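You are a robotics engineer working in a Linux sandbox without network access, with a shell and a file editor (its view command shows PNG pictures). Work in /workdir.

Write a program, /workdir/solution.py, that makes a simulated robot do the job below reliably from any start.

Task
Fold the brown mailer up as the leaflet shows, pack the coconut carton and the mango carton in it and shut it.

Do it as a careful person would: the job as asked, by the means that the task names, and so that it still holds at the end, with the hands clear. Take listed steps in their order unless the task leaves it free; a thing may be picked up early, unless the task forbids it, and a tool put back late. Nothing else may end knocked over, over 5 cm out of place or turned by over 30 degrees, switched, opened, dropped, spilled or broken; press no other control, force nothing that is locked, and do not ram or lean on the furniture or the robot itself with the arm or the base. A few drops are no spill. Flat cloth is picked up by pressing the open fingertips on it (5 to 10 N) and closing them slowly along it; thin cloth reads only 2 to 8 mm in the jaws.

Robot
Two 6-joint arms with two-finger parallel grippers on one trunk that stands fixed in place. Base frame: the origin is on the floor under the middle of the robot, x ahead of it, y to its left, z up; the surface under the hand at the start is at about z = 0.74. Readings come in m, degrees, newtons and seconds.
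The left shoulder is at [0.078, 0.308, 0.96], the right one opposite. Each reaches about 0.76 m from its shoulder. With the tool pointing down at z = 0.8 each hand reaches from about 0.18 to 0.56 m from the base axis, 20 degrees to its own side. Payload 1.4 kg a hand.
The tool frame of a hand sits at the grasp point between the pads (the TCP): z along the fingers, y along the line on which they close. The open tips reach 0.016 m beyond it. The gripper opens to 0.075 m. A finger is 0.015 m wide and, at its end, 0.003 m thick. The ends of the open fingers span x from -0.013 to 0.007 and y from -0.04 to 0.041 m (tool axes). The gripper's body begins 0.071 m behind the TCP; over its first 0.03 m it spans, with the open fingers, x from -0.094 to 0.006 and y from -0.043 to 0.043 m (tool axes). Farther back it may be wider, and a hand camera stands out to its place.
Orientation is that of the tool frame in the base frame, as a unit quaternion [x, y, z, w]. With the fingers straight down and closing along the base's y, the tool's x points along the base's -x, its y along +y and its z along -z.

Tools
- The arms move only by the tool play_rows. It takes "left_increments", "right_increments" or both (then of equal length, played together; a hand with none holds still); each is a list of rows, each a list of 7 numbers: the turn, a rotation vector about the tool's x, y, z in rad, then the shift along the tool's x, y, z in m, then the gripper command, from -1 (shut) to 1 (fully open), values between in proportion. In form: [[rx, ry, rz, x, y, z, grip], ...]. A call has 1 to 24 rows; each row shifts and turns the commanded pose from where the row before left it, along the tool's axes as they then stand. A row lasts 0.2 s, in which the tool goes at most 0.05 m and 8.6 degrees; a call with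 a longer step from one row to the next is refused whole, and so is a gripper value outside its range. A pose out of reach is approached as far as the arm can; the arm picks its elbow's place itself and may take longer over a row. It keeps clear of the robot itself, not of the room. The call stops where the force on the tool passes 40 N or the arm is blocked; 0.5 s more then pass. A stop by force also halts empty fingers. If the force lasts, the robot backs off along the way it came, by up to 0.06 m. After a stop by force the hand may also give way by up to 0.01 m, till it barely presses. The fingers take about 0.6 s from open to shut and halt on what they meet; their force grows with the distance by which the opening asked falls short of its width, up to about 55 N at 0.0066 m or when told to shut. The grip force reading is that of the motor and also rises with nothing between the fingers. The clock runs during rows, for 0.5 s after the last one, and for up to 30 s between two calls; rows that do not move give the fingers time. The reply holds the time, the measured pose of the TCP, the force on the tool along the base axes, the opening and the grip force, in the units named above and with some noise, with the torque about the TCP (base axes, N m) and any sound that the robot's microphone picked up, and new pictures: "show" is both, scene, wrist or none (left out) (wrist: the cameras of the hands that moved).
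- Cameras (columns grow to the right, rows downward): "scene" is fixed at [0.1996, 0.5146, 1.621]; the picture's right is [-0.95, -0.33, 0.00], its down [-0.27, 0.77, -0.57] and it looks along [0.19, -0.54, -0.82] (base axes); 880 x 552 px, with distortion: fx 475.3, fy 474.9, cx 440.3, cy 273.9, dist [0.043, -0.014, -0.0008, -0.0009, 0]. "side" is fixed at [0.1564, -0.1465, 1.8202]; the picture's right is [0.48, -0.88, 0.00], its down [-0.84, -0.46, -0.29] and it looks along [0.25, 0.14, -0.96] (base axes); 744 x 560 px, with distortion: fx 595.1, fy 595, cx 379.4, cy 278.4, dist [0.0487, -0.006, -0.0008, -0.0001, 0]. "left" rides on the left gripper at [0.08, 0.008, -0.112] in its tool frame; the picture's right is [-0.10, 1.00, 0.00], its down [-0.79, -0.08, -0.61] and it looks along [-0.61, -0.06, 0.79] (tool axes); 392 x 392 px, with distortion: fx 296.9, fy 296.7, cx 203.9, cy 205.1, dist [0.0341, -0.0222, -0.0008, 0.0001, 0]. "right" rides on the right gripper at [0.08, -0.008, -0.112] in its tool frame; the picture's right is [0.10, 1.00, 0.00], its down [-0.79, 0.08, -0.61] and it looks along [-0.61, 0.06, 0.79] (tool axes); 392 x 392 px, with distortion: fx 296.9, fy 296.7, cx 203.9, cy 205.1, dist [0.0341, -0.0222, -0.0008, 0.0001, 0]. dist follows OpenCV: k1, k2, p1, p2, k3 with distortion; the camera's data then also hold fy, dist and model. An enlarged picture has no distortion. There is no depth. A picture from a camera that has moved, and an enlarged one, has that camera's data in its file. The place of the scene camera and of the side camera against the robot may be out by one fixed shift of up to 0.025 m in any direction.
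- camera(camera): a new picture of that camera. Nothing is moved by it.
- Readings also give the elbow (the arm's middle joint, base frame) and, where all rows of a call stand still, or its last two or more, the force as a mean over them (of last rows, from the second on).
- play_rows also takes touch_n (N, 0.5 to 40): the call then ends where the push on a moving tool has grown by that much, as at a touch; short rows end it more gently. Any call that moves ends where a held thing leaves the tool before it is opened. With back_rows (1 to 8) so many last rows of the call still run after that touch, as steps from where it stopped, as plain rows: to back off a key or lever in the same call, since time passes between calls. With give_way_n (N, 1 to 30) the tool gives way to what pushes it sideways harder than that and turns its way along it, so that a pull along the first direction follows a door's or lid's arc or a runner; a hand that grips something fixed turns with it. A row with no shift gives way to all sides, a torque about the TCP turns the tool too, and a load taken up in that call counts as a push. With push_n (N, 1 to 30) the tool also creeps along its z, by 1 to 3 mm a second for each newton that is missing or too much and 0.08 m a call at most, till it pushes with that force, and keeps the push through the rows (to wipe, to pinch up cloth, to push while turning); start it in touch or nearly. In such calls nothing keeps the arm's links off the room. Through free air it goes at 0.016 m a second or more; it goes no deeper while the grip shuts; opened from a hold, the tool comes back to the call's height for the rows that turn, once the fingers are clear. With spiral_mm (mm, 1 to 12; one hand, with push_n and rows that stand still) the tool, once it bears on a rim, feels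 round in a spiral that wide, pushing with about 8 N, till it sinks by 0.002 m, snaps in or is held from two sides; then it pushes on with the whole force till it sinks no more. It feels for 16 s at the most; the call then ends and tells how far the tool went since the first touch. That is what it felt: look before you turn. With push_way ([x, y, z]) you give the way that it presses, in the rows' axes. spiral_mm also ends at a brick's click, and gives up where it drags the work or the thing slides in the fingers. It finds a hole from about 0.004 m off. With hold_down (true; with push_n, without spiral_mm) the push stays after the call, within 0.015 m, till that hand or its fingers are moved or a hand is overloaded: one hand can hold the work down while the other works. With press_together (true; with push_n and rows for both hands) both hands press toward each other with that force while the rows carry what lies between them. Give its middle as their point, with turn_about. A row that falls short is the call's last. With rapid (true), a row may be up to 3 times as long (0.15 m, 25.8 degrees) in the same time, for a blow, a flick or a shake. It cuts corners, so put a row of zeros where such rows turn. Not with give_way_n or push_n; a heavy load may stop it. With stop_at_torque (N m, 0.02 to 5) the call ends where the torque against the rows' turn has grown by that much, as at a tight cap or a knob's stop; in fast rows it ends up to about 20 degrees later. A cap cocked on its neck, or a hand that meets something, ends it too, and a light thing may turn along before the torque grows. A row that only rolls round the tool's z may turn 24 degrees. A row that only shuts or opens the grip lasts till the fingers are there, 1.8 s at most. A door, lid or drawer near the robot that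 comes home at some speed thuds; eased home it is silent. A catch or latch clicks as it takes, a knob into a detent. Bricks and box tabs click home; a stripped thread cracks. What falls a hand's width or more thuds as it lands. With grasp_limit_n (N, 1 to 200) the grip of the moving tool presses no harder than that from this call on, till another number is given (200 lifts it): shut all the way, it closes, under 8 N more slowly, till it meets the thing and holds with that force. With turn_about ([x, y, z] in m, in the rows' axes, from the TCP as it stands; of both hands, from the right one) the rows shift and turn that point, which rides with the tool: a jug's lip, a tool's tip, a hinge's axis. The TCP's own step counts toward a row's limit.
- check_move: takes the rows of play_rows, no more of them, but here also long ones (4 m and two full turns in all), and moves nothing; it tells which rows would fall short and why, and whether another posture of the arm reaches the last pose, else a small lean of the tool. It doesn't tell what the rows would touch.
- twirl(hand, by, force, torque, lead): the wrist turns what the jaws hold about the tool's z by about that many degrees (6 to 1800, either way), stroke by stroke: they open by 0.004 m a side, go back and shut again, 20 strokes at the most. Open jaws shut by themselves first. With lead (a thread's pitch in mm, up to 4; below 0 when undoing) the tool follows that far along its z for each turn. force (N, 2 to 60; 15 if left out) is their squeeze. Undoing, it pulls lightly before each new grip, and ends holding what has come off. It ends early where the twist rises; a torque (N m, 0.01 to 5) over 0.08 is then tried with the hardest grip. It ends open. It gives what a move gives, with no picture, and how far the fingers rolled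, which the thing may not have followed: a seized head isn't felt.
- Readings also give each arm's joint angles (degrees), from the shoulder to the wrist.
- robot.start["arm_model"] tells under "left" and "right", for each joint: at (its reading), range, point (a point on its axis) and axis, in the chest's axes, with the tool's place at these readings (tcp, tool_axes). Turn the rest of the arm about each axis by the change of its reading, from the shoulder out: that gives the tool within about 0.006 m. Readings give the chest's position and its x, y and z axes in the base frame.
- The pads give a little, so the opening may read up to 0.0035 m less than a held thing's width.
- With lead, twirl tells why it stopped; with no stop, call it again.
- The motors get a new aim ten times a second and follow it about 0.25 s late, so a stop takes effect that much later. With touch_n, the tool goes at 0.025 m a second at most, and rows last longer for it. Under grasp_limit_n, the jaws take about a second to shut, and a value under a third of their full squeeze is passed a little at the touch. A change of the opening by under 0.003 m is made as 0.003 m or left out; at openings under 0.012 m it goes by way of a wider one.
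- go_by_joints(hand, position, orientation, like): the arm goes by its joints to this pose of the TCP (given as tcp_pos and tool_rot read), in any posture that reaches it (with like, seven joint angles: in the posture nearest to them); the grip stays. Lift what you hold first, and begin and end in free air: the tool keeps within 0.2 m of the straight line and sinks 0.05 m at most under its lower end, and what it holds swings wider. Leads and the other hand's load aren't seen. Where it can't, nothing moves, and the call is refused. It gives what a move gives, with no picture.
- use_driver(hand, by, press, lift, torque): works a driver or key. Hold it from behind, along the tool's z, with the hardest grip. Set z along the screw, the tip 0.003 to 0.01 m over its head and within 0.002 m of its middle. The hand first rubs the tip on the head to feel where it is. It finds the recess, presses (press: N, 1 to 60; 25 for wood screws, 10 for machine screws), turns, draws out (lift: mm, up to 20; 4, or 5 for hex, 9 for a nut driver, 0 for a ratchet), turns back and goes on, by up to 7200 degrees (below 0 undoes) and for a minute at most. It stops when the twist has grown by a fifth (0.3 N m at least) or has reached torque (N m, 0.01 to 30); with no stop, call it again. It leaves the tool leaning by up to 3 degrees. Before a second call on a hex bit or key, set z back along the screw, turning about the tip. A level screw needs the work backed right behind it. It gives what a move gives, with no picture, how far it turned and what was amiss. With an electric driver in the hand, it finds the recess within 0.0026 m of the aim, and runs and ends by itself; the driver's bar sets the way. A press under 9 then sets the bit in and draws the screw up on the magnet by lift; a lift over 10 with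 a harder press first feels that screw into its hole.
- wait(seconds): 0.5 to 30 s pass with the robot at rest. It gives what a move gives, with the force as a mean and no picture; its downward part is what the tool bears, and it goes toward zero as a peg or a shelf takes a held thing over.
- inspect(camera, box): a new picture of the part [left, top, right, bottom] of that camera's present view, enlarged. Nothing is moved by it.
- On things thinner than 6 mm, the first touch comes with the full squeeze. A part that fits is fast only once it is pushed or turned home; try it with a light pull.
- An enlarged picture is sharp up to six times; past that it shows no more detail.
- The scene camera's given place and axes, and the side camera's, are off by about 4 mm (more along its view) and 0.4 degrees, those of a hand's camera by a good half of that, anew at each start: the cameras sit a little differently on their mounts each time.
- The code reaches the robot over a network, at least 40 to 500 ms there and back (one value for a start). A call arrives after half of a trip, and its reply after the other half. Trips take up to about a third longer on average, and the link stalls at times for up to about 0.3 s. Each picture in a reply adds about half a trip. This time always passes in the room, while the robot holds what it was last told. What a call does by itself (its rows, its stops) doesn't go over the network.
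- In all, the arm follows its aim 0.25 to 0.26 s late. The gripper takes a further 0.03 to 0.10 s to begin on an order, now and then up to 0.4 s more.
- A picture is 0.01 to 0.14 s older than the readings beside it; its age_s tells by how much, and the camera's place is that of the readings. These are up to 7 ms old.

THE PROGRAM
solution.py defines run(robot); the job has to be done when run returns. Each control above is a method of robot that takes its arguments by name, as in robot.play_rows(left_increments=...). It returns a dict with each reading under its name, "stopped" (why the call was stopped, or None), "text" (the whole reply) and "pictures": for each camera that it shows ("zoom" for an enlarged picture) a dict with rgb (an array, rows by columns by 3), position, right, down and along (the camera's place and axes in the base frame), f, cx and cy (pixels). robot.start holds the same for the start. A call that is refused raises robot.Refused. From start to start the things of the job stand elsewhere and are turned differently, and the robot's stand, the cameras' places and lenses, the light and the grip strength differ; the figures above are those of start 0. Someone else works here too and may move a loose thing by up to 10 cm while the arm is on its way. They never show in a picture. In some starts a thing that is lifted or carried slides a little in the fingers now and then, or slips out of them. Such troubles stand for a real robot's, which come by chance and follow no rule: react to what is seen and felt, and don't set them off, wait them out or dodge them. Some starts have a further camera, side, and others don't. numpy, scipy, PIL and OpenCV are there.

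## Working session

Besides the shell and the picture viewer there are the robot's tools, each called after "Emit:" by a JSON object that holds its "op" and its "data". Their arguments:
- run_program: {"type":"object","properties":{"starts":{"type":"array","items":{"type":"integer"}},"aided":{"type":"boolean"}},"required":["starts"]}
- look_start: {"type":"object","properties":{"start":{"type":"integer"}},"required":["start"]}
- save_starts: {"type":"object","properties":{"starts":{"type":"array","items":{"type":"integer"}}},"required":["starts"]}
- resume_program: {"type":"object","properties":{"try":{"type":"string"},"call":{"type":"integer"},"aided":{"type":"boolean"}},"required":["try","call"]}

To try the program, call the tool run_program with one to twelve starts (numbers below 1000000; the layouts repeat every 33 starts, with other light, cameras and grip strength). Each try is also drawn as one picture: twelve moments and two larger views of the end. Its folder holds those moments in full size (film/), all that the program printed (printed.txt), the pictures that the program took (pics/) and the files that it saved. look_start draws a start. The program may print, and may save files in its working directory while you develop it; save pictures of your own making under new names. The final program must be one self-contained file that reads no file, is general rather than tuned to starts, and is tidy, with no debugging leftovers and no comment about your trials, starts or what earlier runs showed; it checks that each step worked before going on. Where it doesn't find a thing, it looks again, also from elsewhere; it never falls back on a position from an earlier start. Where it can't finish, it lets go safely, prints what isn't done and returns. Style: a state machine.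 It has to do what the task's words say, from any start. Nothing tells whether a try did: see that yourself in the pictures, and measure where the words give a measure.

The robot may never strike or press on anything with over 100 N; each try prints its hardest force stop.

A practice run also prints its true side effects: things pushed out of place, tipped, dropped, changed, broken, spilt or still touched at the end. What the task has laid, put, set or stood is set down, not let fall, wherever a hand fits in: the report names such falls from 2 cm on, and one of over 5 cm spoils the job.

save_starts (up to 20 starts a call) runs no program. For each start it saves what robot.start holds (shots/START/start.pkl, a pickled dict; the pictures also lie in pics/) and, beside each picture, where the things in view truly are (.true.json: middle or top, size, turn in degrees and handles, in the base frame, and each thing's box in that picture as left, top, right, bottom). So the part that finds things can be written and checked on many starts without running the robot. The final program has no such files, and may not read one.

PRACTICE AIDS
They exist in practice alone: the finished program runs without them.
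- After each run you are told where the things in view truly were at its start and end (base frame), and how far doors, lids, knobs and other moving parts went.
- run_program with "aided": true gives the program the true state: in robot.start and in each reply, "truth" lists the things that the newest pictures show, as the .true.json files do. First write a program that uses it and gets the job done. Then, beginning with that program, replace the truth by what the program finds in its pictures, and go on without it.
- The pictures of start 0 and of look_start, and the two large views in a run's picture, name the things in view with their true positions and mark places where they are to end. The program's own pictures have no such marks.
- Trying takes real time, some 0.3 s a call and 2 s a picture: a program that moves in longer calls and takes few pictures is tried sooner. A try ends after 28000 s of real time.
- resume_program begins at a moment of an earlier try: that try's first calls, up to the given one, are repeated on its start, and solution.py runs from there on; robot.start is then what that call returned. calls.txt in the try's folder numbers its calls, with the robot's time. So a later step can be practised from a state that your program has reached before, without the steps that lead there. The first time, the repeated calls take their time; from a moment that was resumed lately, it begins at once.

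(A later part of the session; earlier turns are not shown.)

```bash
cd /workdir && cat src/c_fold.py src/e_job.py | head -420
```

```text
# ---------------------------------------------------------------- the mailer's creases

HINGE_Z = CARD / 2
WALL_V, WALL = 56.5, 63.5           # creases of the front and back wall; their height
EAR_U, EAR = 89.5, 53.0             # creases of the ears; their length
SIDE_U, SIDE = 93.2, 63.1           # creases of the outer side walls; their height
RIM, INNER = 6.7, 62.0              # width of a side wall's top; height of the inner wall
LID, TUCK = 109.7, 58.0             # lengths of the lid and its tuck flap
WING_U = 82.0                       # creases of the lid's wings
RIGHT, BACK = np.eye(3)[:2]
PEEL_AXES, SPAN = attitude(270, 14, 0), 32.0        # of a hand that lifts a flap


class Crease:
    """A fold line: a point on it, the way its flap lies at 0 degrees, and the way it rises."""

    def __init__(self, point, out, rise):
        self.point, self.out, self.rise = (np.array(each, float) for each in (point, out, rise))

    def along(self, angle):
        return self.out * cosd(angle) + self.rise * sind(angle)

    def at(self, radius, angle, behind=0.0):
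        """A point so far out on the flap, and so far behind its middle plane."""
        return self.point + radius * self.along(angle) - behind * self.along(angle + 90)

    def beside(self, angle, radius, u):
        """The crease of a flap on this one's side edge."""
        return Crease([u, *self.at(radius, angle)[1:]], RIGHT, self.along(angle + 90))

    def astride(self, angle, camera):
        """Tool axes that point down this flap, with the camera toward one end of the crease."""
        z, x = -self.along(angle), np.cross(self.out, self.rise)
        x = x * np.sign(x @ camera)
        return np.stack([x, np.cross(z, x), z], axis=1)


FRONT_WALL = Crease([0, -WALL_V, HINGE_Z], -BACK, UP)
BACK_WALL = Crease([0, WALL_V, HINGE_Z], BACK, UP)
OUTER_WALL = Crease([SIDE_U, 0, HINGE_Z], RIGHT, UP)
LID_HINGE = Crease(BACK_WALL.at(62.9, 90), UP, -BACK)


def inner_wall(outer, rim, v):
    """The inner wall's crease, with the outer wall at one angle and its top at another to it."""
    point = OUTER_WALL.at(SIDE, outer) + RIM * OUTER_WALL.along(outer + rim)
    return Crease(point + v * BACK, RIGHT, UP)


def tuck_flap(lid, u):
    """The tuck flap's crease, with the lid so far from upright."""
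    return Crease(LID_HINGE.at(LID, lid) + u * RIGHT, UP, -BACK)


def arc(first, last, step=8.0):
    return np.linspace(first, last, int(abs(last - first) / step) + 2)


class Hand:
    """An arm in the mailer's frame, mirrored so that u grows toward that arm's own side."""

    def __init__(self, arm, box):
        self.arm, self.box = arm, box
        self.mirror = np.array([arm.side, 1.0, 1.0])

    def vector(self, direction):
        return self.box.axes @ (self.mirror * direction)

    def pose(self, point, axes, opening=0.0, finger=None, force=None):
        """The pose with the fingertips at a point; with finger, only the one on that side."""
        x, z = self.vector(axes[:, 0]), self.vector(axes[:, 2])
        y = np.cross(z, x)
        tip = self.box.world(self.mirror * point)
        if finger is not None:
            tip = tip - y * np.sign(y @ self.vector(finger)) * opening / 2
        pose = self.arm.clear_of_slab(Pose(tip, np.stack([x, y, z], axis=1), opening))
        return pose if force is None else self.arm.exerting(pose, self.vector(force))

    def place(self, finger=None):
        """Where the fingertips are; with finger, only the one on that side."""
        tip, axes = self.arm.pose()[:2]
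        if finger is not None:
            tip = tip + axes[:, 1] * np.sign(axes[:, 1] @ self.vector(finger)) * self.arm.gap() / 2
        return self.mirror * self.box.local(tip)

    def axes(self):
        x, _, z = (self.mirror[:, None] * (self.box.axes.T @ self.arm.target().axes)).T
        return np.stack([x, np.cross(z, x), z], axis=1)

    def go(self, point, axes, opening=0.0, finger=None, step=30.0, rest=0):
        return self.arm.swing(self.pose(point, axes, opening, finger), step, rest)

    def look_from(self, place):
        self.arm.swing(self.arm.within_reach(self.pose(place[:3], attitude(*place[3:]), OPEN)), 30, 2)
        if self.arm.adrift or self.arm.miss() > 6:
            self.arm.learn()

    def arrive(self, way, within=1.5):
        """Goes to the first pose in free air, then exactly to the last."""
        self.arm.swing(way[0])
        self.arm.learn()
        self.arm.follow(way[1:], step=20, rest=1)
        self.arm.settle(within)

    def come_down(self, point, axes, opening=0.0, finger=None, over=95.0):
        self.arrive([self.pose([*point[:2], z], axes, opening, finger) for z in (max(over, point[2]), point[2])])

    def rise(self, to=100.0):
        self.arm.shift(UP * max(0.0, to - self.place()[2]))

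    def feel(self, point, axes, opening=0.0, finger=None):
        """Sets a fingertip down on what lies flat at a point; tells at what height that is."""
        with suppress(Blocked):
            self.go(np.array(point) - 5 * UP, axes, opening, finger, step=4, rest=2)
        return self.place(finger)[2]

    def press(self, u, v, axes, force=23.0):
        """Holds the mailer's floor down with the closed fingertips."""
        self.come_down([u, v, 14], axes)
        level = self.feel([u, v, CARD], axes)
        self.arm.follow([self.pose([u, v, level], axes, force=-0.8 * force * UP)], step=4)
        self.arm.hold_down(force)

    def peel(self, crease, length, push, height):
        """Bends a flap up off the table by the friction of one finger's pad, pressed against its edge."""
        way = [(length + 3, 0), (length - 15, 0)]
        way += [(np.sqrt(length ** 2 - lift ** 2) - push, lift) for lift in (1, 3, 5, 7, *np.arange(9, height + 1, 3))]
        self.go(crease.at(length - 10, 0, -100), PEEL_AXES, SPAN, step=40)
        for beyond, depth in ((7, 1.5), (11, 3.5), (11, 0.5)):
            self.come_down(crease.at(length + beyond, 0, -10), PEEL_AXES, SPAN, crease.out, over=40)
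            level = self.feel(crease.at(length + beyond, 0, HINGE_Z), PEEL_AXES, SPAN, crease.out) - HINGE_Z - depth
            poses = [self.pose(crease.at(radius, 0, -level - lift), PEEL_AXES, SPAN, crease.out)
                     for radius, lift in way]
            self.arm.follow(poses, step=4, rest=4)
            if (self.arm.pose().tip - poses[-1].tip) @ self.vector(crease.out) > 7:
                return

    def under(self, crease, radius, angle, behind):
        """The open hand astride a flap, with its lower finger so far behind it."""
        return self.pose(crease.at(radius, angle, behind), crease.astride(max(angle, 52), -BACK), SPAN, crease.out)

    def scoop(self, crease, length, angle):
        """Gets one finger under a flap that stands a little open, and swings it up between the jaws."""
        axes = crease.astride(min(angle, 52), -BACK)
        self.go(crease.at(length + 14, 0, -18), self.axes(), SPAN, crease.out, step=12)
        self.come_down(crease.at(length + 8, 0, -10), axes, SPAN, crease.out, over=12)
        level = self.feel(crease.at(length + 8, 0, 0), axes, SPAN, crease.out) - HINGE_Z
        level += 1.5 + self.arm.force()[2] / 12     # under a load, the hand reads lower than it is
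        way = [self.pose(crease.at(length + beyond, 0, -level), axes, SPAN, crease.out) for beyond in (8, 4, -12)]
        self.arm.follow(way + [self.under(crease, length - 14, each, 1) for each in arc(10, angle)], step=6)

    def straddle(self, crease, length, now, angle):
        """Takes a flap that stands well open between the jaws, and swings it up to an angle."""
        outside = self.under(crease, length + 22, now, 9)
        self.arrive([outside.moved(70 * UP), outside], 2.5)
        way = [self.under(crease, length - 14, each, 1) for each in arc(now, max(now, angle))]
        self.arm.follow([self.under(crease, length - 14, now, 9)] + way, step=6)

    def raise_ear(self, ear, now):
        if now > 20:
            self.straddle(ear, EAR, now, 52)
        else:
            self.peel(ear, EAR, 25, 30)
            self.scoop(ear, EAR, 52)


# ---------------------------------------------------------------- the job

ROLL_AXES, ROLL_V = attitude(270, 45, 270), 23.0    # the hand leans clear of the upright lid
JAW_ROOT = np.array([6.5, 0.0, -73.0])              # where the jaws cross, from the fingertips
# Where and how a hand bears on the mailer's floor while the other folds: u, v, lean, way of the lean.
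FRONT_HOLD = (22, 28, 22, 0)
SIDE_HOLDS = {1: (55, 28, 10, 0), -1: (50, -28, 16, 270)}
SEAT_OPENINGS = (10.0, 9.0, 11.0, 10.0, 8.0, 12.0)     # of jaws that bring a rolled wall's tabs over their slots
WORK_X = 368.0      # where both hands reach all of the mailer once its front wall is up
# A side's creases with its tabs in their slots, and sprung back after it has been rolled in.
SQUARE = {"outer": 90.0, "rim": 90.0, "inner": 90.0, "front ear": 90.0, "back ear": 90.0}
SPRUNG = {"outer": 50.0, "rim": 50.0, "inner": 60.0}


class Job(Bench):
    """The steps of the work. A side is 1 for the right and -1 for the left, of the robot and of the mailer."""

    def __init__(self, robot):
        super().__init__(robot)
        self.holds, self.attempt = {}, 0

    # ---- holding the mailer

    def withdraw(self, side, opening):
        """Eases off, opens, and backs a hand out of the mailer to wait beside it."""
        hand, _ = self.hands(side)
        pose = hand.arm.target()._replace(strain=hand.arm.strain / 4)
        if np.linalg.norm(self.box.local(pose.tip)[:2]) < 260:
            with suppress(Blocked):
                hand.arm.follow([pose], step=6)
                hand.arm.grip(max(opening, pose.opening), grasp_limit_n=200)
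            with suppress(Blocked):
                hand.arm.shift(np.clip(190 - pose.tip[2], 60, 100) * unit(UP - pose.axes[:, 2]), step=15)
        self.lift(hand.arm)
        hand.look_from(BOX_LOOKS[0])

    def let_go(self, *sides):
        for side in sides:
            if side in self.holds:
                self.withdraw(side, SPAN if self.holds.pop(side) in ("back ear", "side wall", "front wall") else 0.0)

    def recover(self):
        """After a mishap: puts back what a hand carries, and gets both hands clear."""
        if self.load:
            with suppress(Failed):
                self.put_back()
        for side in sorted((1, -1), key=lambda side: side in self.holds):
            with suppress(Failed):
                if side in self.holds:
                    self.let_go(side)
                elif self.angles:
                    self.withdraw(side, OPEN if self.load else SPAN)
                else:
                    self.aside(self.hands(side)[0].arm)
        self.load = None

    def changes_hold(self, side, hold):
        """Tells whether a hand has yet to take this hold; if so, all others are given up."""
        if self.holds.get(side) == hold and not (self.attempt and self.hands(side)[0].arm.adrift):
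            return False
        self.let_go(1, -1)
        self.holds[side] = hold
        return True

    def hold_floor(self, side, spot):
        if self.changes_hold(side, spot):
            self.hands(side)[0].press(*spot[:2], attitude(270, *spot[2:]))
            self.look(-side, {("front ear", -side): None} if self.angles else {})

    def hold_side_wall(self, side):
        if self.changes_hold(side, "side wall"):
            hand, _ = self.hands(side)
            over = hand.pose([SIDE_U - RIM / 2, ROLL_V, 30], ROLL_AXES, SPAN)
            hand.arrive([over.moved(hand.vector([0, -30, 85])), over], 2.0)
            self.bear_on_side(hand, 8, 14, 14)
            hand.arm.grip(0, 3, grasp_limit_n=25)
            self.look(-side, {})

    def hold_front_wall(self, side, force=16.0):
        """Grips the front wall near one end and bears down on it."""
        if self.changes_hold(side, "front wall"):
            self.look(side, {})
            hand, _ = self.hands(side)
            grip = hand.pose([42, -WALL_V, 45], attitude(0, 45, 0), 34)
            hand.arrive([grip.moved(hand.vector([50, 0, 70])), grip.moved(hand.vector([24, 0, 28]))])
            hand.arm.follow([grip], step=8, rest=1)
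            hand.arm.grip(0, 4, grasp_limit_n=200)
            hand.arm.follow([hand.arm.exerting(grip._replace(opening=0), -force * UP)], step=4, rest=2)
            self.look(-side, {})

    def hold_rim(self, side, force=18.0):
        """Bears down on a side wall's top, clear of the lid's way."""
        if self.changes_hold(side, "rim"):
            self.look(side, {})
            hand, _ = self.hands(side)
            axes, spot = attitude(270, 35, 0), np.array([SIDE_U - 2, -12, SIDE + CARD])
            hand.go([150, -20, 150], axes)
            hand.come_down(spot + 8 * UP, axes, over=120)
            level = hand.feel(spot, axes)
            if level < spot[2] - 4:
                raise Failed("the fingertips missed the side wall's top")
            hand.arm.follow([hand.pose([*spot[:2], level], axes, force=-0.8 * force * UP)], step=4)
            hand.arm.hold_down(force)
            self.look(-side, {("lid", 0): None, ("tuck", 0): None})

    # ---- the front wall and the ears

    def start_front_wall(self):
        """Peels up the right front ear and lifts the front wall by it."""
        self.hold_floor(-1, FRONT_HOLD)
        hand, _ = self.hands(1)

        def pose(angle, opening, radius=26):
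            ear = FRONT_WALL.beside(angle, 38, EAR_U)
            return hand.pose(ear.at(radius, 52), ear.astride(52, FRONT_WALL.along(angle)), opening)

        hand.raise_ear(FRONT_WALL.beside(0, 26, EAR_U), self.angle("front ear", 1))
        hand.arm.follow([pose(0, 12)], step=5)
        hand.arm.follow([pose(0, 0)], rest=3)
        hand.arm.follow([pose(angle, 0) for angle in arc(0, 36 + 4 * self.attempt, 4)], rest=5)
        hand.arm.follow([pose(angle, 0) for angle in arc(36, 17, 6)] + [pose(17, 24)] * 2 + [pose(17, 24, 75)], step=12)
        hand.rise(70)

    def flatten_front_ear(self):
        """Presses the bent ear flat again, near its foot, where that leaves the wall standing."""
        self.hold_floor(-1, FRONT_HOLD)
        hand, _ = self.hands(1)
        ear, now = FRONT_WALL.beside(self.angle("front"), 13, EAR_U), self.angle("front ear", 1)
        hand.come_down(ear.at(42, max(45, now + 20)), PEEL_AXES, over=70)
        hand.go(ear.at(42, 0, 4), PEEL_AXES, step=5, rest=12)
        hand.rise(70)

    def bend_front_wall(self):
        """Pushes the front wall over with one finger's pad, so far that it will come back to upright."""
        self.hold_floor(-1, FRONT_HOLD)
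        hand, _ = self.hands(1)
        crease, now = Crease([24, -WALL_V, HINGE_Z], -BACK, UP), self.angle("front")
        over = min(170, 152 + self.attempt * (now > 72) * np.clip((89.5 - now) / 0.75, 2, 14))

        def pose(angle, load=1.0, clear=0.0):
            axes = spin(RIGHT, 14) @ attitude(0, 36, 0)
            tip = crease.at(WALL, angle, 1) - 10 * crease.along(76) if angle < 76 else crease.at(WALL - 10, angle, 1)
            force = 4.5 * crease.along(angle + 90) - np.interp(angle, (40, 76), (2, 0)) * crease.along(angle)
            tip[2] = max(tip[2], 5.5)
            return hand.pose(tip - clear * BACK, axes, np.interp(angle, (30, 90), (50, 30)), crease.out, load * force)

        start = pose(now, 0, 10)
        hand.arrive([start.moved((100 - start.tip[2]) * UP), start.moved(8 * UP)], 2.0)
        hand.arm.follow([start], step=4)
        for part in np.array_split(arc(now, over), 5):
            hand.arm.follow([pose(angle) for angle in part], step=6)
        self.link.call("wait", seconds=7)
        hand.arm.follow([pose(angle, np.interp(angle, (over * 0.7, over), (0, 1)))
                         for angle in arc(over, over * 0.5)], step=8)
        hand.arm.shift(hand.vector([25, -4, 50]))

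    def draw_nearer(self):
        """Slides the mailer toward the robot, now that its front wall no longer needs the table under it."""
        if self.box.x > WORK_X + 14:
            self.let_go(1, -1)
            way = np.linspace(0, 1, 7)[:, None] * [WORK_X - self.box.x, -self.box.y]
            self.drag([self.box.moved(*each) for each in way], {self.hands(1)[0].arm: 10 * BACK})
            self.box = self.box.moved(*way[-1])
            self.look(1, {})
        if self.box.x > WORK_X + 18:
            raise Failed("the mailer won't slide")

    def turn_front_ear(self, side):
        """Pushes the ear round near its foot, where that doesn't tip the wall, far enough that it will stay."""
        self.hold_floor(-side, SIDE_HOLDS[side])
        hand, _ = self.hands(side)
        ear, first = FRONT_WALL.beside(self.angle("front") - 2, 8, EAR_U), max(self.angle("front ear", side) - 48, -68)
        over = 150 + 6 * self.attempt

        def pose(angle, load=0.0):
            axes = attitude(np.interp(angle, (30, 150), (205, 250)), 17,
                            np.interp(angle, (0, 90, 150), (295, 355, 385)))
            tip = ear.at(39, angle, np.interp(angle, (0, 70), (4.5, 7.5)))
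            return hand.pose([*tip[:2], np.interp(angle, (60, 150), (9, 7))], axes, force=load * ear.along(angle + 90))

        hand.arrive([pose(first).moved(80 * UP), pose(first)], 2.0)
        for part in np.array_split(arc(first + 10, over), 6):
            hand.arm.follow([pose(angle, 2.2) for angle in part], step=8)
        self.link.call("wait", seconds=6)
        hand.arm.follow([pose(angle) for angle in arc(over - 10, 72, 15)], step=12)
        hand.rise(85)

    def turn_back_ear(self, side):
        """Turns the ear over like a page, far enough that it will stay upright."""
        self.hold_floor(-side, SIDE_HOLDS[side])
        hand, _ = self.hands(side)
        ear = BACK_WALL.beside(0, 30, EAR_U)

        def pose(angle, load):
            axes = attitude(270, np.interp(angle, (52, 85), (38, 12)), 0)
            return hand.pose(ear.at(44, angle, 1.3), axes, SPAN, RIGHT, load * ear.along(angle + 90))

        hand.raise_ear(ear, self.angle("back ear", side))
        hand.arm.follow([pose(angle, 1.8) for angle in arc(56, 150 + 4 * self.attempt)], step=8, rest=2)
        self.link.call("wait", seconds=6)
        hand.arm.follow([pose(angle, 0) for angle in arc(140, 80, 15)], step=12)
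        hand.rise(70)

    # ---- the back wall and the side walls

    def bend_side(self, side, over=80.0):
        """Peels up a side strip and swings it nearly upright, so that it stays half up."""
        if side > 0:
            self.hold_floor(-1, SIDE_HOLDS[1])
        else:
            self.hold_side_wall(1)
        hand, _ = self.hands(side)
        outer, rim, inner = (self.angle(name, side) for name in ("outer", "rim", "inner"))

        def pose(outer, inner, load):
            flap = inner_wall(outer, inner / 3, np.interp(outer, (10, 50), (-5, -14)))
            lean = np.interp(outer + inner, (52, 100), (38, 8))
            axes = spin(RIGHT, np.interp(outer, (10, 45), (0, 28))) @ attitude(270, lean, 0)
            return hand.pose(flap.at(46, outer + inner, 1.3), axes, SPAN, RIGHT, load * flap.along(outer + inner + 90))

        if outer + rim + inner > 20:
            hand.straddle(inner_wall(outer, rim, -5), INNER, outer + rim + inner, 26)
        else:
            hand.peel(inner_wall(0, 0, -5), INNER, 22, 45 + 2 * self.attempt)
            hand.scoop(inner_wall(0, 0, -5), INNER, 26)
        hand.arm.stroke([pose(each, np.interp(each, (4, 20), (28, 35)), 1.0)
                         for each in arc(max(outer, 4), over, 6)], 5, 10)
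        self.link.call("wait", seconds=6)
        hand.arm.follow([pose(each, np.interp(each, (40, over), (8, 30)), 0)
                         for each in arc(over - 6, 36, 10)], step=15)
        hand.rise(140)

    def raise_back_wall(self):
        """The left hand turns the back wall up by its ear, with new grips on the way, and keeps hold of it."""
        if self.holds.get(-1) == "back ear":
            return
        self.hold_floor(1, SIDE_HOLDS[-1])
        hand, _ = self.hands(-1)

        def pose(angle, lean, opening=0.0, ear=76.0, lift=0.0, press=0.0):
            point = BACK_WALL.beside(angle, 40, EAR_U).at(31 + lift, ear)
            axes = spin(BACK_WALL.along(angle), 90 - ear) @ attitude(270, lean, 270)
            return hand.pose(point, axes, opening, force=-press * UP)

        def turn(start, end, lean):
            hand.arrive([pose(start, lean + 8, 46, 88, 55), pose(start, lean, 46, 88)], 2.0)
            hand.arm.follow([pose(start, lean, opening) for opening in (14, 0)], step=4, rest=4, grasp_limit_n=200)
            hand.arm.stroke([pose(angle, angle - start + lean) for angle in arc(start, end, 4)], 3, 6)

        hand.go([130, 40, 130], attitude(270))
        start = min(self.angle("back"), 70)
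        while start < 33:
```

```bash
cd /workdir && cat src/c_fold.py src/e_job.py | tail -n +421
```

```text
            end = start + 52
            rest = 0.63 * (end - 16)
            turn(start, end, 2)
            self.link.call("wait", seconds=6)
            hand.arm.follow([pose(angle, angle - start + 2) for angle in arc(end, rest + 3)], step=8)
            hand.arm.follow([pose(rest + 3, rest - start + 5, 46, ear) for ear in (76, 88)])
            start = rest
        turn(start, 89, start - 37)
        hand.arm.follow([pose(89, 52, press=6)], step=4, rest=2)
        self.holds[-1], self.angles["back ear", -1] = "back ear", 76.0
        self.let_go(1)

    def nudge_front_wall(self):
        """Pushes the front wall upright from outside, as far as its ears let it."""
        hand, _ = self.hands(1)
        crease, axes = Crease([72, -WALL_V, HINGE_Z], -BACK, UP), attitude(215, 17, 330)
        hand.come_down(crease.at(52, 62), axes, over=110)
        hand.arm.follow([hand.pose(crease.at(52, angle, 4.5), axes, force=2 * BACK)
                         for angle in arc(70, 95 + 4 * self.attempt)], step=5, rest=3)
        hand.arm.follow([hand.pose(crease.at(52, 72, 4.5), axes)], step=6)
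        hand.rise(110)

    def square_back_wall(self):
        """Turns the hand that holds the back wall about the wall's crease till the wall stands upright."""
        if self.holds.get(-1) != "back ear":
            raise Failed("the back wall isn't held")
        arm = self.hands(-1)[0].arm
        for _ in range(3):
            if abs(self.angle("back") - 88.5) < 2:
                return
            turn, hinge = spin(self.box.axes[:, 0], 88.5 - self.angle("back")), self.box.world(BACK_WALL.point)
            tip, axes = arm.target()[:2]
            arm.follow([Pose(hinge + turn @ (tip - hinge), turn @ axes, 0.0, arm.strain)], step=4, rest=2)
            self.look(1, {("back", 0): 88.5})
        if abs(self.angle("back") - 88.5) > 4:
            raise Failed("the back wall won't stand upright")

    def roll_side(self, side):
        """One finger carries the inner wall over the ears and down; the other meets it outside the outer wall."""
        if side < 0:
            self.hold_side_wall(1)
        hand, _ = self.hands(side)
        now, clicks = min(self.angle("outer", side), 65), self.link.clicks

        def pose(outer, inner, load=0.0, drag=0.0):
            flap, angle = inner_wall(outer, inner / 2, ROLL_V), outer + inner
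            # Pushed near its foot, the inner wall bends the wall's top first.
            reach = np.interp(angle, (105, 128, 165, 190), (45, 26, 26, 45))
            tip = flap.at(INNER, angle) + flap.at(reach - INNER, max(angle, 90), 3.5) - flap.point
            opening = np.interp(inner, (100, 125), (OPEN, SIDE_U + 3 - tip[0]))
            return hand.pose(tip, ROLL_AXES, opening, -RIGHT, load * 45 / reach * flap.along(angle + 90) - drag * UP)

        start = pose(now - 6, 16).moved(hand.vector(10 * RIGHT))
        hand.go([130, -30, 160], attitude(270, 30, 270), OPEN)
        hand.arrive([start.moved(60 * UP), start], 3.0)
        way = [pose(outer, np.interp(outer, (now, now + 15, 88), (18, 35, 40)), 1.0) for outer in arc(now, 88)]
        way += [pose(90, inner, np.interp(inner, (40, 110, 130), (1.5, 2.5, 0)), np.interp(inner, (110, 130), (0, 2.5)))
                for inner in arc(46, 165)]
        self.angles |= {(name, side): angle for name, angle in SPRUNG.items()}
        self.angles["back", 0] = 45.0 if side > 0 else 89.5
        hand.arm.stroke(way, 9, 7, grasp_limit_n=25)
        self.seat_side(hand, clicks)
        self.holds[side] = "side wall"
        self.angles |= {(name, side): angle for name, angle in SQUARE.items()} | {("back", 0): 89.5, ("front", 0): 89.5}

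    def bear_on_side(self, hand, force, opening, height=21.0):
        """Astride a side wall, presses its top with the root of the jaws."""
        pose = hand.pose([SIDE_U - RIM / 2, ROLL_V, height], ROLL_AXES, opening)
        with suppress(Blocked):
            hand.arm.follow([hand.arm.exerting(pose, -force * UP, JAW_ROOT)], step=6, rest=2)

    def press_side(self, hand, opening, clicks):
        """Presses a side wall's top ever harder till two more clicks have been heard; then opens under that load."""
        height = 19.0
        for force in (0, 6, 12, 16, 16, 16, 16, 16):
            self.bear_on_side(hand, force, opening, height)
            if self.link.clicks >= clicks + 2 and hand.arm.force()[2] > 20:
                break
            height -= np.clip((26 - hand.arm.force()[2]) / 4.5, -3, 3)
        self.bear_on_side(hand, force, 14, height)

    def seat_side(self, hand, clicks):
        """Closes the jaws just so far that the tabs stand over their slots, since a squeezed wall doesn't slide."""
        for opening in SEAT_OPENINGS:
            self.bear_on_side(hand, 0, 17)
            hand.arm.grip(opening, 4, grasp_limit_n=200)
            self.press_side(hand, opening, clicks)
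            if self.link.clicks >= clicks + 2:
                break
        if self.link.clicks == clicks:
            raise Failed("the tabs won't go into their slots")
        self.bear_on_side(hand, 8, 14, 14)
        hand.arm.grip(0, 3, grasp_limit_n=25)

    def side_stands(self, side):
        self.let_go(*((-1,) if side > 0 else (1, -1)))
        if side in self.holds:
            self.look(-side, {("back ear", -side): 80.0})
            return self.angle("outer", side) > 78
        self.look(side, {("outer", side): None, ("back", 0): None})
        if self.angle("outer", side) > 78:
            self.angles |= {(name, side): angle for name, angle in SQUARE.items()} | {("back", 0): 89.5}
        return self.angle("outer", side) > 78

    # ---- the cartons

    def level(self, name):
        """The height on which a carton is to lie in the box."""
        return CARD + Carton.SIZE[2] * list(CARTONS).index(name)

    def pack(self, name):
        """Carries a carton low to the box, over its wall, and sets it down in the middle."""
        if self.grasp_of(self.cartons[name], UPRIGHT_GRASP)[0] < 3:
            self.put_aside(name, MAILER.rim(self.box, self.angles))
        self.take(name, UPRIGHT_GRASP)
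        _, arm, taken = self.load
        hand, axes = self.hands(arm.side)[0], attitude(0)
        self.carry(taken._replace(opening=0).moved(32 * UP), 12)
        for place in ([270, -25, 40], [180, -20, 40], [176, -18, 94], [60, -8, 94], [0, -2, 94]):
            self.carry(hand.pose(place, axes))
            arm.learn()
        self.set_down(hand.pose([0, -1, self.level(name) + taken.tip[2]], axes), 55)
        hand.go([0, -6, 110], axes, 55, step=15)

    def is_packed(self, name):
        """Tells whether enough of a carton's colour, against that of the wall, shows in the box's mouth."""
        side, shares = 1 if self.cartons[name].y < 0 else -1, []
        u, v = np.mgrid[-80:81:4, -48:49:4]
        grids = np.stack([u, v, 0 * u + WALL], -1), np.stack([0 * u + side * SIDE_U, v, WALL / 2 + u / 3.5], -1)
        for view in self.look(side, {}):
            mouth, wall = (view.sample(view.likeness[name], view.camera.project(self.box.world(grid)))
                           for grid in grids)
            shares.append((mouth > np.median(wall) + 0.6).mean())
        return np.mean(shares) > 0.05

    # ---- the lid

    def fold_wing(self, side):
        """One finger pushes the wing round low down, where the lid stands firm; the jaws then pinch it to the lid."""
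        self.hold_front_wall(-side)
        if self.attempt:
            self.look(side, {("wing", side): None, ("lid", 0): None})
        hand, _ = self.hands(side)
        axes, lid, now = attitude(0, 66, 0), self.angle("lid"), self.angle("wing", side)
        gap = 19 - (now > 60) * np.clip(0.9 * (88 - now), 3, 11)

        def pose(angle, load=0.0, opening=56.0):
            wing = LID_HINGE.beside(lid + 1.5 * load * cosd(angle), np.interp(angle, (50, 110), (44, 60)), WING_U)
            return hand.pose(wing.at(41, angle, 3), axes, opening, -BACK, load * wing.along(angle + 90))

        start = pose(min(now, 85) - 42)
        hand.arrive([start.moved(hand.vector([50, 0, 25])), start], 2.0)
        hand.arm.stroke([pose(angle, 2.5) for angle in arc(min(now, 85) - 20, 115)], 4, 8)
        pinch = LID_HINGE.at(60, lid) + [46, 1.3 - gap / 2, 0]
        hand.arm.follow([hand.pose(pinch + [6, 0, 0], axes, 48), hand.pose(pinch, axes, gap)], step=4, rest=3)
        self.link.call("wait", seconds=6)
        hand.arm.follow([hand.pose(pinch + [4, -4, 0], axes, 50), pose(112), pose(85),
                         pose(85).moved(hand.vector([60, 0, 15]))], step=8)

    def fold_tuck(self):
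        """Takes the tuck flap by its corner and turns it forward, while the lid gives way backward."""
        self.hold_front_wall(-1)
        hand, _ = self.hands(1)
        first, last = np.array([self.angle("lid"), self.angle("tuck")]), np.array([-28, 110 + 8 * self.attempt])

        def pose(lid, tuck, opening=0.0, back=0.0, load=0.0):
            axes = spin(RIGHT, lid + tuck) @ attitude(0, 33, 0)
            tip = tuck_flap(lid, 30).at(24, lid + tuck) - back * axes[:, 2]
            return hand.pose(tip, axes, opening, force=-load * LID_HINGE.along(lid + 90))

        hand.go([170, 0, 230], attitude(0, 40, 0), 50)
        hand.arrive([pose(*first, 50, 65), pose(*first, 50)], 2.0)
        hand.arm.grip(0, 4, grasp_limit_n=200)
        hand.arm.stroke([pose(*each, load=2) for each in np.linspace(first, last, 17)[1:]], 4, 8)
        self.link.call("wait", seconds=6)
        hand.arm.follow([pose(-10, 62), pose(-10, 62, 40)], step=8, rest=2)
        hand.arm.follow([pose(-10, 62, 40, 70)])

    def lower_lid(self):
        """Draws the lid down by its corner, pinches the tuck flap in and leads it behind the front wall."""
        self.hold_rim(-1)
        hand, _ = self.hands(1)
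        now, bent = min(self.angle("lid"), 52), np.clip(self.angle("tuck"), 35, 90)

        def load(lid, tuck):
            return (np.interp(tuck, (76, 112), (0, 4.5)) * LID_HINGE.along(lid + tuck + 90)
                    + 2 * LID_HINGE.along(lid + 90))

        def pinch(lid, tuck, radius, pitch):
            """Astride the lid's corner: one fingertip so far out on the tuck flap, the other on the lid."""
            axes = spin(RIGHT, pitch) @ attitude(0, 16, 0)
            front, across, normal = tuck_flap(lid, 0).at(radius, lid + tuck, 2), -axes[:, 1], LID_HINGE.along(lid + 90)
            opening = (LID_HINGE.at(0, lid, 3) - front) @ normal / (across @ normal)
            return hand.pose(front + opening * across, axes, min(OPEN, opening), BACK, load(lid, tuck))

        def release(lid):
            """The one fingertip stays on the lid; the other keeps above the front wall, and leaves the flap to it."""
            axes = spin(RIGHT, np.interp(lid, (62, 80), (28, 0))) @ attitude(0, 16, 0)
            return hand.pose(LID_HINGE.at(66, lid, 3), axes, np.interp(lid, (70, 80), (49.5, 70)), BACK,
                             load(lid, np.interp(lid, (69, 76), (112, 76))))

        start = pinch(now, bent, 17, np.interp(now, (0, 45), (18, 0)))._replace(strain=np.zeros(6))
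        hand.go([150, -20, 240], attitude(0, 35, 0), 30)
        hand.arrive([start.moved(45 * UP), start.moved(10 * UP)], 2.0)
        for way in ([pinch(lid, 76, 17, np.interp(lid, (0, 45), (18, 0))) for lid in arc(now, 46, 4)],
                    [pinch(46, 82, radius, 0) for radius in arc(17, 42, 4)],
                    [pinch(46, tuck, 42, (tuck - 82) / 2.6) for tuck in arc(82, 114 + 3 * self.attempt, 4)],
                    [pinch(lid, 114 + 3 * self.attempt, 42, lid - 34) for lid in arc(46, 62, 3)]
                    + [release(lid) for lid in arc(64, 89, 2)]):
            hand.arm.stroke(way, max(3, len(way) // 4), 4)
        self.link.call("wait", seconds=4)
        hand.rise(150)

    def lid_is_down(self, least):
        """Tells whether the lid has come down to an angle, with its tuck flap behind the front wall."""
        expected = max(least, 70.0)
        self.look(1, {("lid", 0): expected, ("tuck", 0): 173 - expected})
        lid = self.angle("lid")
        _, v, z = tuck_flap(lid, 0).at(TUCK, lid + min(self.angle("tuck"), 120))
        leeway = np.interp(lid, (68, 84), (3.5, 14))    # a flap outside the wall would stand far off it under a low lid
        return lid > least and z < WALL + 2 and v > -WALL_V - leeway

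    def press_lid(self):
        """Presses the lid home near its front edge."""
        self.hold_rim(-1)
        hand, _ = self.hands(1)
        axes, top = attitude(0, 16, 0), SIDE + 90.5 / np.tan(np.radians(max(self.angle("lid"), 55)))
        hand.come_down([0, -34, top + 12], axes, over=top + 35)
        hand.arm.stroke([hand.pose([0, -34, height], axes, force=-(2 + 4 * self.attempt) * UP)
                         for height in arc(max(top, 72) + 4, 67, 3)], 3, 4, rest=2)
        self.link.call("wait", seconds=4)
        hand.rise(130)

    def step_back(self):
        self.let_go(1, -1)
        self.link.call("wait", seconds=5)


# ---------------------------------------------------------------- the state machine

class State(NamedTuple):
    """A step, its check, how often it may be tried, and the state that follows a miss if that is another."""
    act: Callable
    check: Callable = None
    tries: int = 3
    after_miss: str = None


def shows(side, moved, low, high, give=0.0):
    """A check: a hand looks at the creases just moved, and finds the first of them between two angles."""
    def check(job):
        job.look(side, moved)
        slack = give * job.attempt
        return low - slack <= job.angles[next(iter(moved))] <= high + slack
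    return check


def ear_states(side, name):
    return {
        f"turn in the {name} front ear": State(
            partial(Job.turn_front_ear, side=side),
            shows(side, {("front ear", side): 90, ("front", 0): None}, 74, 125, 4), 4),
        f"turn up the {name} back ear": State(
            partial(Job.turn_back_ear, side=side), shows(side, {("back ear", side): 88}, 76, 115, 4), 4)}


def strip_state(side):
    return State(partial(Job.bend_side, side=side),
                 shows(side, {("outer", side): 42, ("inner", side): 12, ("rim", side): 6}, 27, 70, 2), 4)


def wing_state(side):
    return State(partial(Job.fold_wing, side=side), shows(side, {("wing", side): 89}, 81, 118, 2), 4)


STATES = {
    "find the things": State(Job.survey, tries=4),
    "lay out the blank": State(Job.lay_out, tries=8),
    "measure the blank": State(Job.measure, None, 4, "lay out the blank"),
    "lift the front wall": State(Job.start_front_wall, shows(1, {("front", 0): 15, ("front ear", 1): 28}, 8, 60), 5),
    "flatten its ear": State(Job.flatten_front_ear, shows(1, {("front ear", 1): 8, ("front", 0): 10}, -30, 19, 5)),
    "bend the front wall": State(
        Job.bend_front_wall, shows(1, {("front", 0): 89, ("front ear", 1): -12}, 87, 105, 1), 4),
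    "draw the mailer nearer": State(Job.draw_nearer),
    **ear_states(1, "right"),
    "bend the right side": strip_state(1),
    **ear_states(-1, "left"),
    "raise the back wall": State(Job.raise_back_wall, shows(1, {("back", 0): 88}, 72, 104), 8),
    "square the front wall": State(Job.nudge_front_wall, shows(1, {("front", 0): 90, ("back", 0): None}, 86, 100, 3), 6,
                                   "raise the back wall"),
    "square the back wall": State(Job.square_back_wall, None, 5, "raise the back wall"),
    "roll in the right side": State(
        partial(Job.roll_side, side=1), partial(Job.side_stands, side=1), 3, "raise the back wall"),
    "bend the left side": strip_state(-1),
    "roll in the left side": State(partial(Job.roll_side, side=-1), partial(Job.side_stands, side=-1)),
    **{f"pack the {name} carton": State(partial(Job.pack, name=name), partial(Job.is_packed, name=name), 5)
       for name in CARTONS},
    "fold the left wing": wing_state(-1),
    "fold the right wing": wing_state(1),
    "fold the tuck flap": State(Job.fold_tuck, shows(1, {("tuck", 0): 58, ("lid", 0): -8}, 42, 90, 3)),
    "lower the lid": State(Job.lower_lid, partial(Job.lid_is_down, least=57), 4),
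    "press the lid home": State(Job.press_lid, partial(Job.lid_is_down, least=86.5), 5),
    "step back": State(Job.step_back, partial(Job.lid_is_down, least=84.5), 4, "press the lid home"),
}


def advance(job, name, tries):
    """Runs one state and tells the next; None after the last."""
    state, names, done = STATES[name], list(STATES), False
    job.attempt = tries[name]
    tries[name] += 1
    try:
        state.act(job)
        done = True
    except (Failed, ValueError) as trouble:
        print(f"{name}: {trouble}")
        job.recover()
    try:
        done = state.check(job) if state.check else done
    except (Failed, ValueError) as trouble:
        print(f"{name}: {trouble}")
        job.recover()
        done = False
    return dict(zip(names, names[1:])).get(name) if done else state.after_miss or name


def finish(job, name, tries):
    while name and tries[name] < STATES[name].tries:
        name = advance(job, name, tries)
    if name:
        job.recover()
        print("Not done:", ", ".join(list(STATES)[list(STATES).index(name):]))
    for arm in job.arms:
        with suppress(Failed):
            job.aside(arm)


def run(robot):
    finish(Job(robot), next(iter(STATES)), Counter())
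```

```bash
cd /workdir && cat dev/build.py; ls dev; cat dev/harness.py 2>/dev/null | head -200; cat /tmp/e13.py; cat /tmp/e11.py
```

```text
"""build.py exp.py [run:ckname ...]"""
import sys,glob,base64,zlib,pickle
src=''.join(open(f).read() for f in sorted(glob.glob('/workdir/src/*.py')))
res={}
for arg in sys.argv[2:]:
    run,ck=arg.split(':')
    d=sorted(glob.glob('/workdir/runs/%s*'%run))[0]; b=open(f'{d}/ck_{ck}.pkl','rb').read(); _,n,t=pickle.loads(b)
    res[t]=base64.b64encode(zlib.compress(b)).decode(); print('resume try',d.split('/')[-1],'call',n)
open('/workdir/solution.py','w').write(src+open('/workdir/dev/harness.py').read()+'RESUME = '+repr(res)+'\n'+open(sys.argv[1]).read())
build.py
dry.py
ed.py
ends.py
full.py
geo.py
harness.py
last.sh
lay.py
lib0.py
looks.py
model.py
pics.py
sheet.py
show.py
sumup.py
util.py
wfit.py


# ======== DEV HARNESS ========
import re, pickle, base64, zlib, time as _time
np.set_printoptions(precision=1, suppress=True, linewidth=170)
OUT = {}; DATA = []
def say(*a):
    with open('log.txt', 'a') as f: print(*a, file=f)
def truth(r): return {t['name'].replace('brown mailer', 'm'): t for t in r.get('truth') or []}
SHORT = {'m front wall': 'front', 'm back wall': 'back', 'm lid': 'lid', 'm tuck flap': 'tuck'}
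for _n, _s in (('left', 'L'), ('right', 'R')):
    SHORT.update({f'm {_n} outer wall': 'out' + _s, f'm {_n} wall top': 'top' + _s, f'm {_n} inner wall': 'in' + _s,
                  f'm {_n} front ear': 'fe' + _s, f'm {_n} back ear': 'be' + _s, f'm {_n} lid wing': 'w' + _s})
def true_angles(r): return {SHORT.get(k, k): v['now'] for k, v in truth(r).items() if 'now' in v}
def true_frame(r):
    t = truth(r); m = t.get('m')
    if not m: return None
    yaw = m['yaw']
    for a, b in (('right inner wall', 'left inner wall'), ('right outer wall', 'left outer wall')):
        if 'm ' + a in t and 'm ' + b in t and (a[6] == 'o' or max(abs(v['now']) for k, v in t.items() if 'now' in v) < 1):
            key = 'pivot' if a[6] == 'o' else 'centre'
            d = np.array(t['m ' + a][key]) - t['m ' + b][key]; yaw = np.degrees(np.arctan2(d[1], d[0])); break
    return Frame(m['centre'][0] * 1000, m['centre'][1] * 1000, yaw)
def state_text(r):
    m = truth(r).get('m')
    return ('[%d %d %d %.0f/%d] ' % (*np.round(np.array(m['centre']) * 1000 - TABLE), m['yaw'], m['tilt']) if m else '') + \
        ' '.join(f'{k}={v:.{Dev.digits}f}' for k, v in sorted(true_angles(r).items()) if abs(v) > 1.5 and re.match(Dev.only, k))
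class Dev:
    digits = 0; only = ''; told = True; all = False; job = None; quiet = True; stop = None; seen = {}; views = []; count = 0; last = ''
def other(arm):
    o = [a for a in Dev.job.arms if a is not arm][0]; F = o.force() @ (Dev.job.box or Frame(0, 0, 0)).axes
    return ' |O %.0f %.0f %.0f' % tuple(F) if np.linalg.norm(F) > 6 else ''
_call = Link.call
def call(self, name, **kw):
    Dev.count += 1; r = _call(self, name, **kw); job = Dev.job
    if name == 'play_rows' and job is not None:
        for arm in job.arms:
            if arm.name + '_increments' in kw:
                DATA.append((arm.side, arm.sent, arm.reading(), arm.force(), np.array(r[arm.name + '_torque']), bool(r['stopped']), Dev.count))
                tip, axes = arm.pose()[:2]; B = job.box or Frame(0, 0, 0)
                f = lambda v, n=0: ' '.join(f'{x:.{n}f}' for x in v)
                st = state_text(r); snd = [l[:150] for l in r['text'].split('\n') if any(w in l.lower() for w in ('sound', 'click', 'hear', 'thud')) or arm.name + ' hand out of reach' in l]
                line = f"#{Dev.count} {r['time_s']:.0f}s {arm.name[0]} tip {f(B.local(tip))} |e {f((tip - arm.target()[0]) @ B.axes)} |F {f(arm.force() @ B.axes)} |g {arm.gap():.0f}" + other(arm) + \
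                    (' STOP' if r['stopped'] else '') + (' ' + str(r['stopped'])[:260 if not Dev.told else 70] if r['stopped'] and 'touch_n' not in kw else '') + ' ' + ' '.join(snd)
                Dev.told = Dev.told or bool(r['stopped'] and 'touch_n' not in kw)
                if Dev.quiet and not (r['stopped'] and 'touch_n' not in kw) and not snd:
                    with open('full.txt', 'a') as g: print(line, st, file=g)
                    continue
                with open('full.txt', 'a') as g: print(line, st, file=g)
                if len(kw[arm.name + '_increments']) > 2 or st != Dev.last or r['stopped'] or Dev.all: say(line, st if st != Dev.last else '')
                Dev.last = st
    return r
Link.call = call
def snap(name, cam='side', at=(0, 20, 40), half=200):
    job = Dev.job
    if DRY: return
    c, size = job.dev_cams[cam]; P = job.box.world(at)
    px = c.project(P); w = half * c.lens[0] / c.depth(P); H, W = size
    box = [max(0, px[0] - w), max(0, px[1] - w * H / W), min(W, px[0] + w), min(H, px[1] + w * H / W)]
    r = job.link.call('inspect', camera=cam, box=[int(b) for b in box])
    keep(name, r['pictures']['zoom']); say('snap', name, state_text(r)); Dev.last = state_text(r)
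def keep(name, picture):
    job = Dev.job
    OUT[name] = dict(picture, truth=job.link.readings.get('truth'), box=job.box and (job.box.x, job.box.y, job.box.yaw),
                     arms=[(a.reading(), a.gap(), a.model.copy()) for a in job.arms])
def pack_state(job):
    robot = job.link.robot; job.link.robot = None; job.link.readings.pop('pictures', None)
    import io
    class P(pickle.Pickler):
        def reducer_override(self, o):
            if isinstance(o, type) and o.__module__ == Job.__module__: return (eval, (o.__name__, 'G'))
            return NotImplemented
    def enc(o, memo={}):
        if isinstance(o, (list, tuple)): return (list if isinstance(o, list) else tuple)(enc(x, memo) for x in o)
        if isinstance(o, dict): return {k: enc(v, memo) for k, v in o.items()}
        if type(o).__module__ == Job.__module__:
            if id(o) not in memo:
                memo[id(o)] = d = {'__cls__': type(o).__name__}; d.update(enc(o.__dict__, memo))
            return memo[id(o)]
        return o
    blob = pickle.dumps((enc(job, {}), Dev.count, job.link.readings['time_s'])); job.link.robot = robot
    return blob
def unpack_state(blob, robot):
    memo = {}
    def dec(o):
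        if isinstance(o, (list, tuple)): return type(o)(dec(x) for x in o)
        if isinstance(o, dict):
            if '__cls__' not in o: return {k: dec(v) for k, v in o.items()}
            if id(o) not in memo:
                memo[id(o)] = x = object.__new__(globals()[o['__cls__']])
                x.__dict__.update({k: dec(v) for k, v in o.items() if k != '__cls__'})
            return memo[id(o)]
        return o
    data, Dev.count, _ = pickle.loads(blob); job = dec(data); job.link.robot = robot
    job.rests = {k: Pose(*v) for k, v in job.rests.items()}
    return job
def mark(name):
    if DRY: return
    open(f'ck_{name}.pkl', 'wb').write(pack_state(Dev.job)); say(f'== ck {name} call {Dev.count}')
DRY = False
def dev_job(robot):
    if RESUME and robot.start['time_s'] > 0:
        key = min(RESUME, key=lambda t: abs(t - robot.start['time_s']))
        job = unpack_state(zlib.decompress(base64.b64decode(RESUME[key])), robot)
    else:
        job = Job(robot); job.dev_state, job.dev_tries, job.dev_off = next(iter(STATES)), {}, (0, 0, 0)
        job.dev_cams = {k: (Camera.of(p), p['rgb'].shape[:2]) for k, p in robot.start.get('pictures', {}).items() if k in ('side', 'scene')}
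    Dev.job = job
    return job
def run(robot):
    job = dev_job(robot)
    try: experiment(job)
    except Failed as e: say('FAILED', e)
    except Exception:
        import traceback; say(traceback.format_exc())
    finally: pickle.dump(OUT, open('out.pkl', 'wb')); pickle.dump(DATA, open('data.pkl', 'wb'))
def spy(cls, name, after):
    f = getattr(cls, name)
    def g(self, *a, **k):
        r = f(self, *a, **k); after(self, r, *a); return r
    setattr(cls, name, g)
def short(key): return {'outer': 'out', 'rim': 'top', 'inner': 'in', 'front ear': 'fe', 'back ear': 'be', 'wing': 'w'}.get(key[0], key[0]) + ' RL'[key[1]].strip()
def frame_off(job):
    t = true_frame(job.link.readings)
    return t and (job.box.x - t.x, job.box.y - t.y, wrap(job.box.yaw - t.yaw))
def calibrated(job, r, *a):
    job.dev_off = frame_off(job) or (0, 0, 0)
    say('  calibrated', ''.join(ADD), '[%.0f %.0f %.1f]' % (job.box.x, job.box.y, job.box.yaw), 'minus truth %.1f %.1f %.1f' % job.dev_off); ADD.clear()
ADD = []
spy(Calibration, 'add', lambda s, r, *a: ADD.append('01'[r]))
spy(Bench, 'calibrate', calibrated)
spy(Bench, 'survey', lambda j, r: say('  near', j.table.near, 'station', j.station.x))
spy(Bench, 'take', lambda s, r, n, g: say('  took', n, s.load.arm.name, r, 'gap %.1f' % s.load.arm.gap()))
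_view, _look, _advance, _recover, _read, _find = Bench.view, Bench.look, advance, Job.recover, read_mailer, find
def view(self, camera, trim=0.0):
    v = _view(self, camera, trim); Dev.seen.update(true_angles(self.link.readings)); Dev.views.append(v); Dev.frame = true_frame(self.link.readings); return v
def plain(v): return dict(rgb=v.rgb, hidden=np.packbits(v.hidden), origin=v.camera.origin, axes=v.camera.axes, lens=v.camera.lens)
def read_mailer(*a):
    r = _read(*a); Dev.agree.append(r[2]); return r
def find(view, shape, *a):
    r = _find(view, shape, *a)
    if shape is not MAILER and Dev.job.dev_state.startswith('packXX'):
        say('  found', shape.name, Dev.job.box.local(r[0].origin), 'yaw %.0f agree %.2f' % (wrap(r[0].yaw - Dev.job.box.yaw), r[1]))
        OUT[f'{Dev.count}_inside'] = dict(views=[plain(view)], frame=(Dev.job.box.x, Dev.job.box.y, Dev.job.box.yaw), name=shape.name, angles=dict(Dev.job.angles))
    return r
def look(self, side, moved):
    Dev.seen, Dev.views, Dev.agree, before, t0 = {}, [], [], ((self.box.x, self.box.y, self.box.yaw), dict(self.angles)), _time.process_time()
    try: return _look(self, side, moved)
    finally:
        if len(Dev.views) >= 2:
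            t = Dev.frame; off = t and np.array([self.box.x - t.x, self.box.y - t.y, wrap(self.box.yaw - t.yaw)]) - self.dev_off
            OUT[f'{Dev.count}_{self.dev_state}'] = dict(views=[plain(v) for v in Dev.views[-2:]], side=side, before=before, moved=moved, frame=(self.box.x, self.box.y, self.box.yaw),
                angles=dict(self.angles), truth=dict(Dev.seen), true_frame=t and tuple(np.array([t.x, t.y, t.yaw]) + self.dev_off))
            keys = list(moved) + [k for k in MAILER.panels if k not in moved and abs(Dev.seen.get(short(k), self.angle(*k)) - self.angle(*k)) > 6]
            say('  look', ' RL'[side], '[%.0f %.0f %.0f]' % (self.box.x, self.box.y, self.box.yaw), 'off %.0f %.0f %.1f' % tuple(off) if t else '', 'a%.2f' % max(Dev.agree, default=0) + '!' * (len(Dev.agree) > 1),
                ' '.join(('' if k in moved else '*') + f"{short(k)}={self.angle(*k):.0f}/" + ('%.0f' % Dev.seen[short(k)] if short(k) in Dev.seen else '?') for k in keys), '%.0fs' % (_time.process_time() - t0) * (_time.process_time() - t0 > 12))
def recover(self):
    import sys
    say('  TROUBLE', str(sys.exc_info()[1])[:110], '#%d' % Dev.count); _recover(self)
def advance(job, name, tries):
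    job.dev_state, job.dev_tries = name, dict(tries); n = list(STATES).index(name)
    if not DRY: open(f'ck_{n}' + (f'.{tries[name]}' if tries[name] else '') + '.pkl', 'wb').write(pack_state(job))
    if Dev.stop in (name, n): return None
    line = f"{n} {name}{' (again)' * bool(tries[name])} #{Dev.count} {job.link.readings['time_s']:.0f}s"
    say(line); print(line, file=open('full.txt', 'a'))
    if DRY: mark(name)
    nxt = _advance(job, name, tries)
    if nxt is None: say('DONE', '%.0fs' % job.link.readings['time_s'], state_text(job.link.readings))
    return nxt
Bench.view, Bench.look, Job.recover = view, look, recover
def print(*a, _print=print, **k):
    if k: _print(*a, **k)
    elif a[0] == 'Not done:': say('GAVE UP')
def experiment(job):
    finish(job, job.dev_state, Counter(job.dev_tries))
_fit = fit
def fit(views, shape, frame, angles, doubt, windows, *a, **k):
    r = _fit(views, shape, frame, angles, doubt, windows, *a, **k)
    if shape is not MAILER and k.get('share') == 0.0:
        t = truth(Dev.job.link.readings).get(shape.name + ' carton')
        OUT[f'{Dev.count}_close'] = dict(views=[plain(v) for v in views], frame=(frame.x, frame.y, frame.yaw), name=shape.name, true=t, off=Dev.job.dev_off)
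        say('  close', shape.name, 'agree %.2f' % r[2], 'est-true', t and '%.1f %.1f %.1f' % (frame.x - t['centre'][0] * 1000 - Dev.job.dev_off[0], frame.y - t['centre'][1] * 1000 - Dev.job.dev_off[1], (frame.yaw - t['yaw'] + 90) % 180 - 90))
    return r
Dev.all = True
def experiment(job):
    job.link.readings.update({k: v for k, v in job.link.robot.start.items() if k != 'pictures'})
    for a in job.arms:
        steady = a.steady; a.stay(); a.adrift = a.side > 0
    R = job.arms[1]; R.learn(); R.follow([R.target()], rest=2); R.learn()
    job.look(1, {('outer', 1): 42, ('inner', 1): 25, ('rim', 1): 6})
    job.dev_state = 'roll in the right side'
    job.roll_side(1)
    r = job.link.call('wait', seconds=2); say(state_text(r))
```

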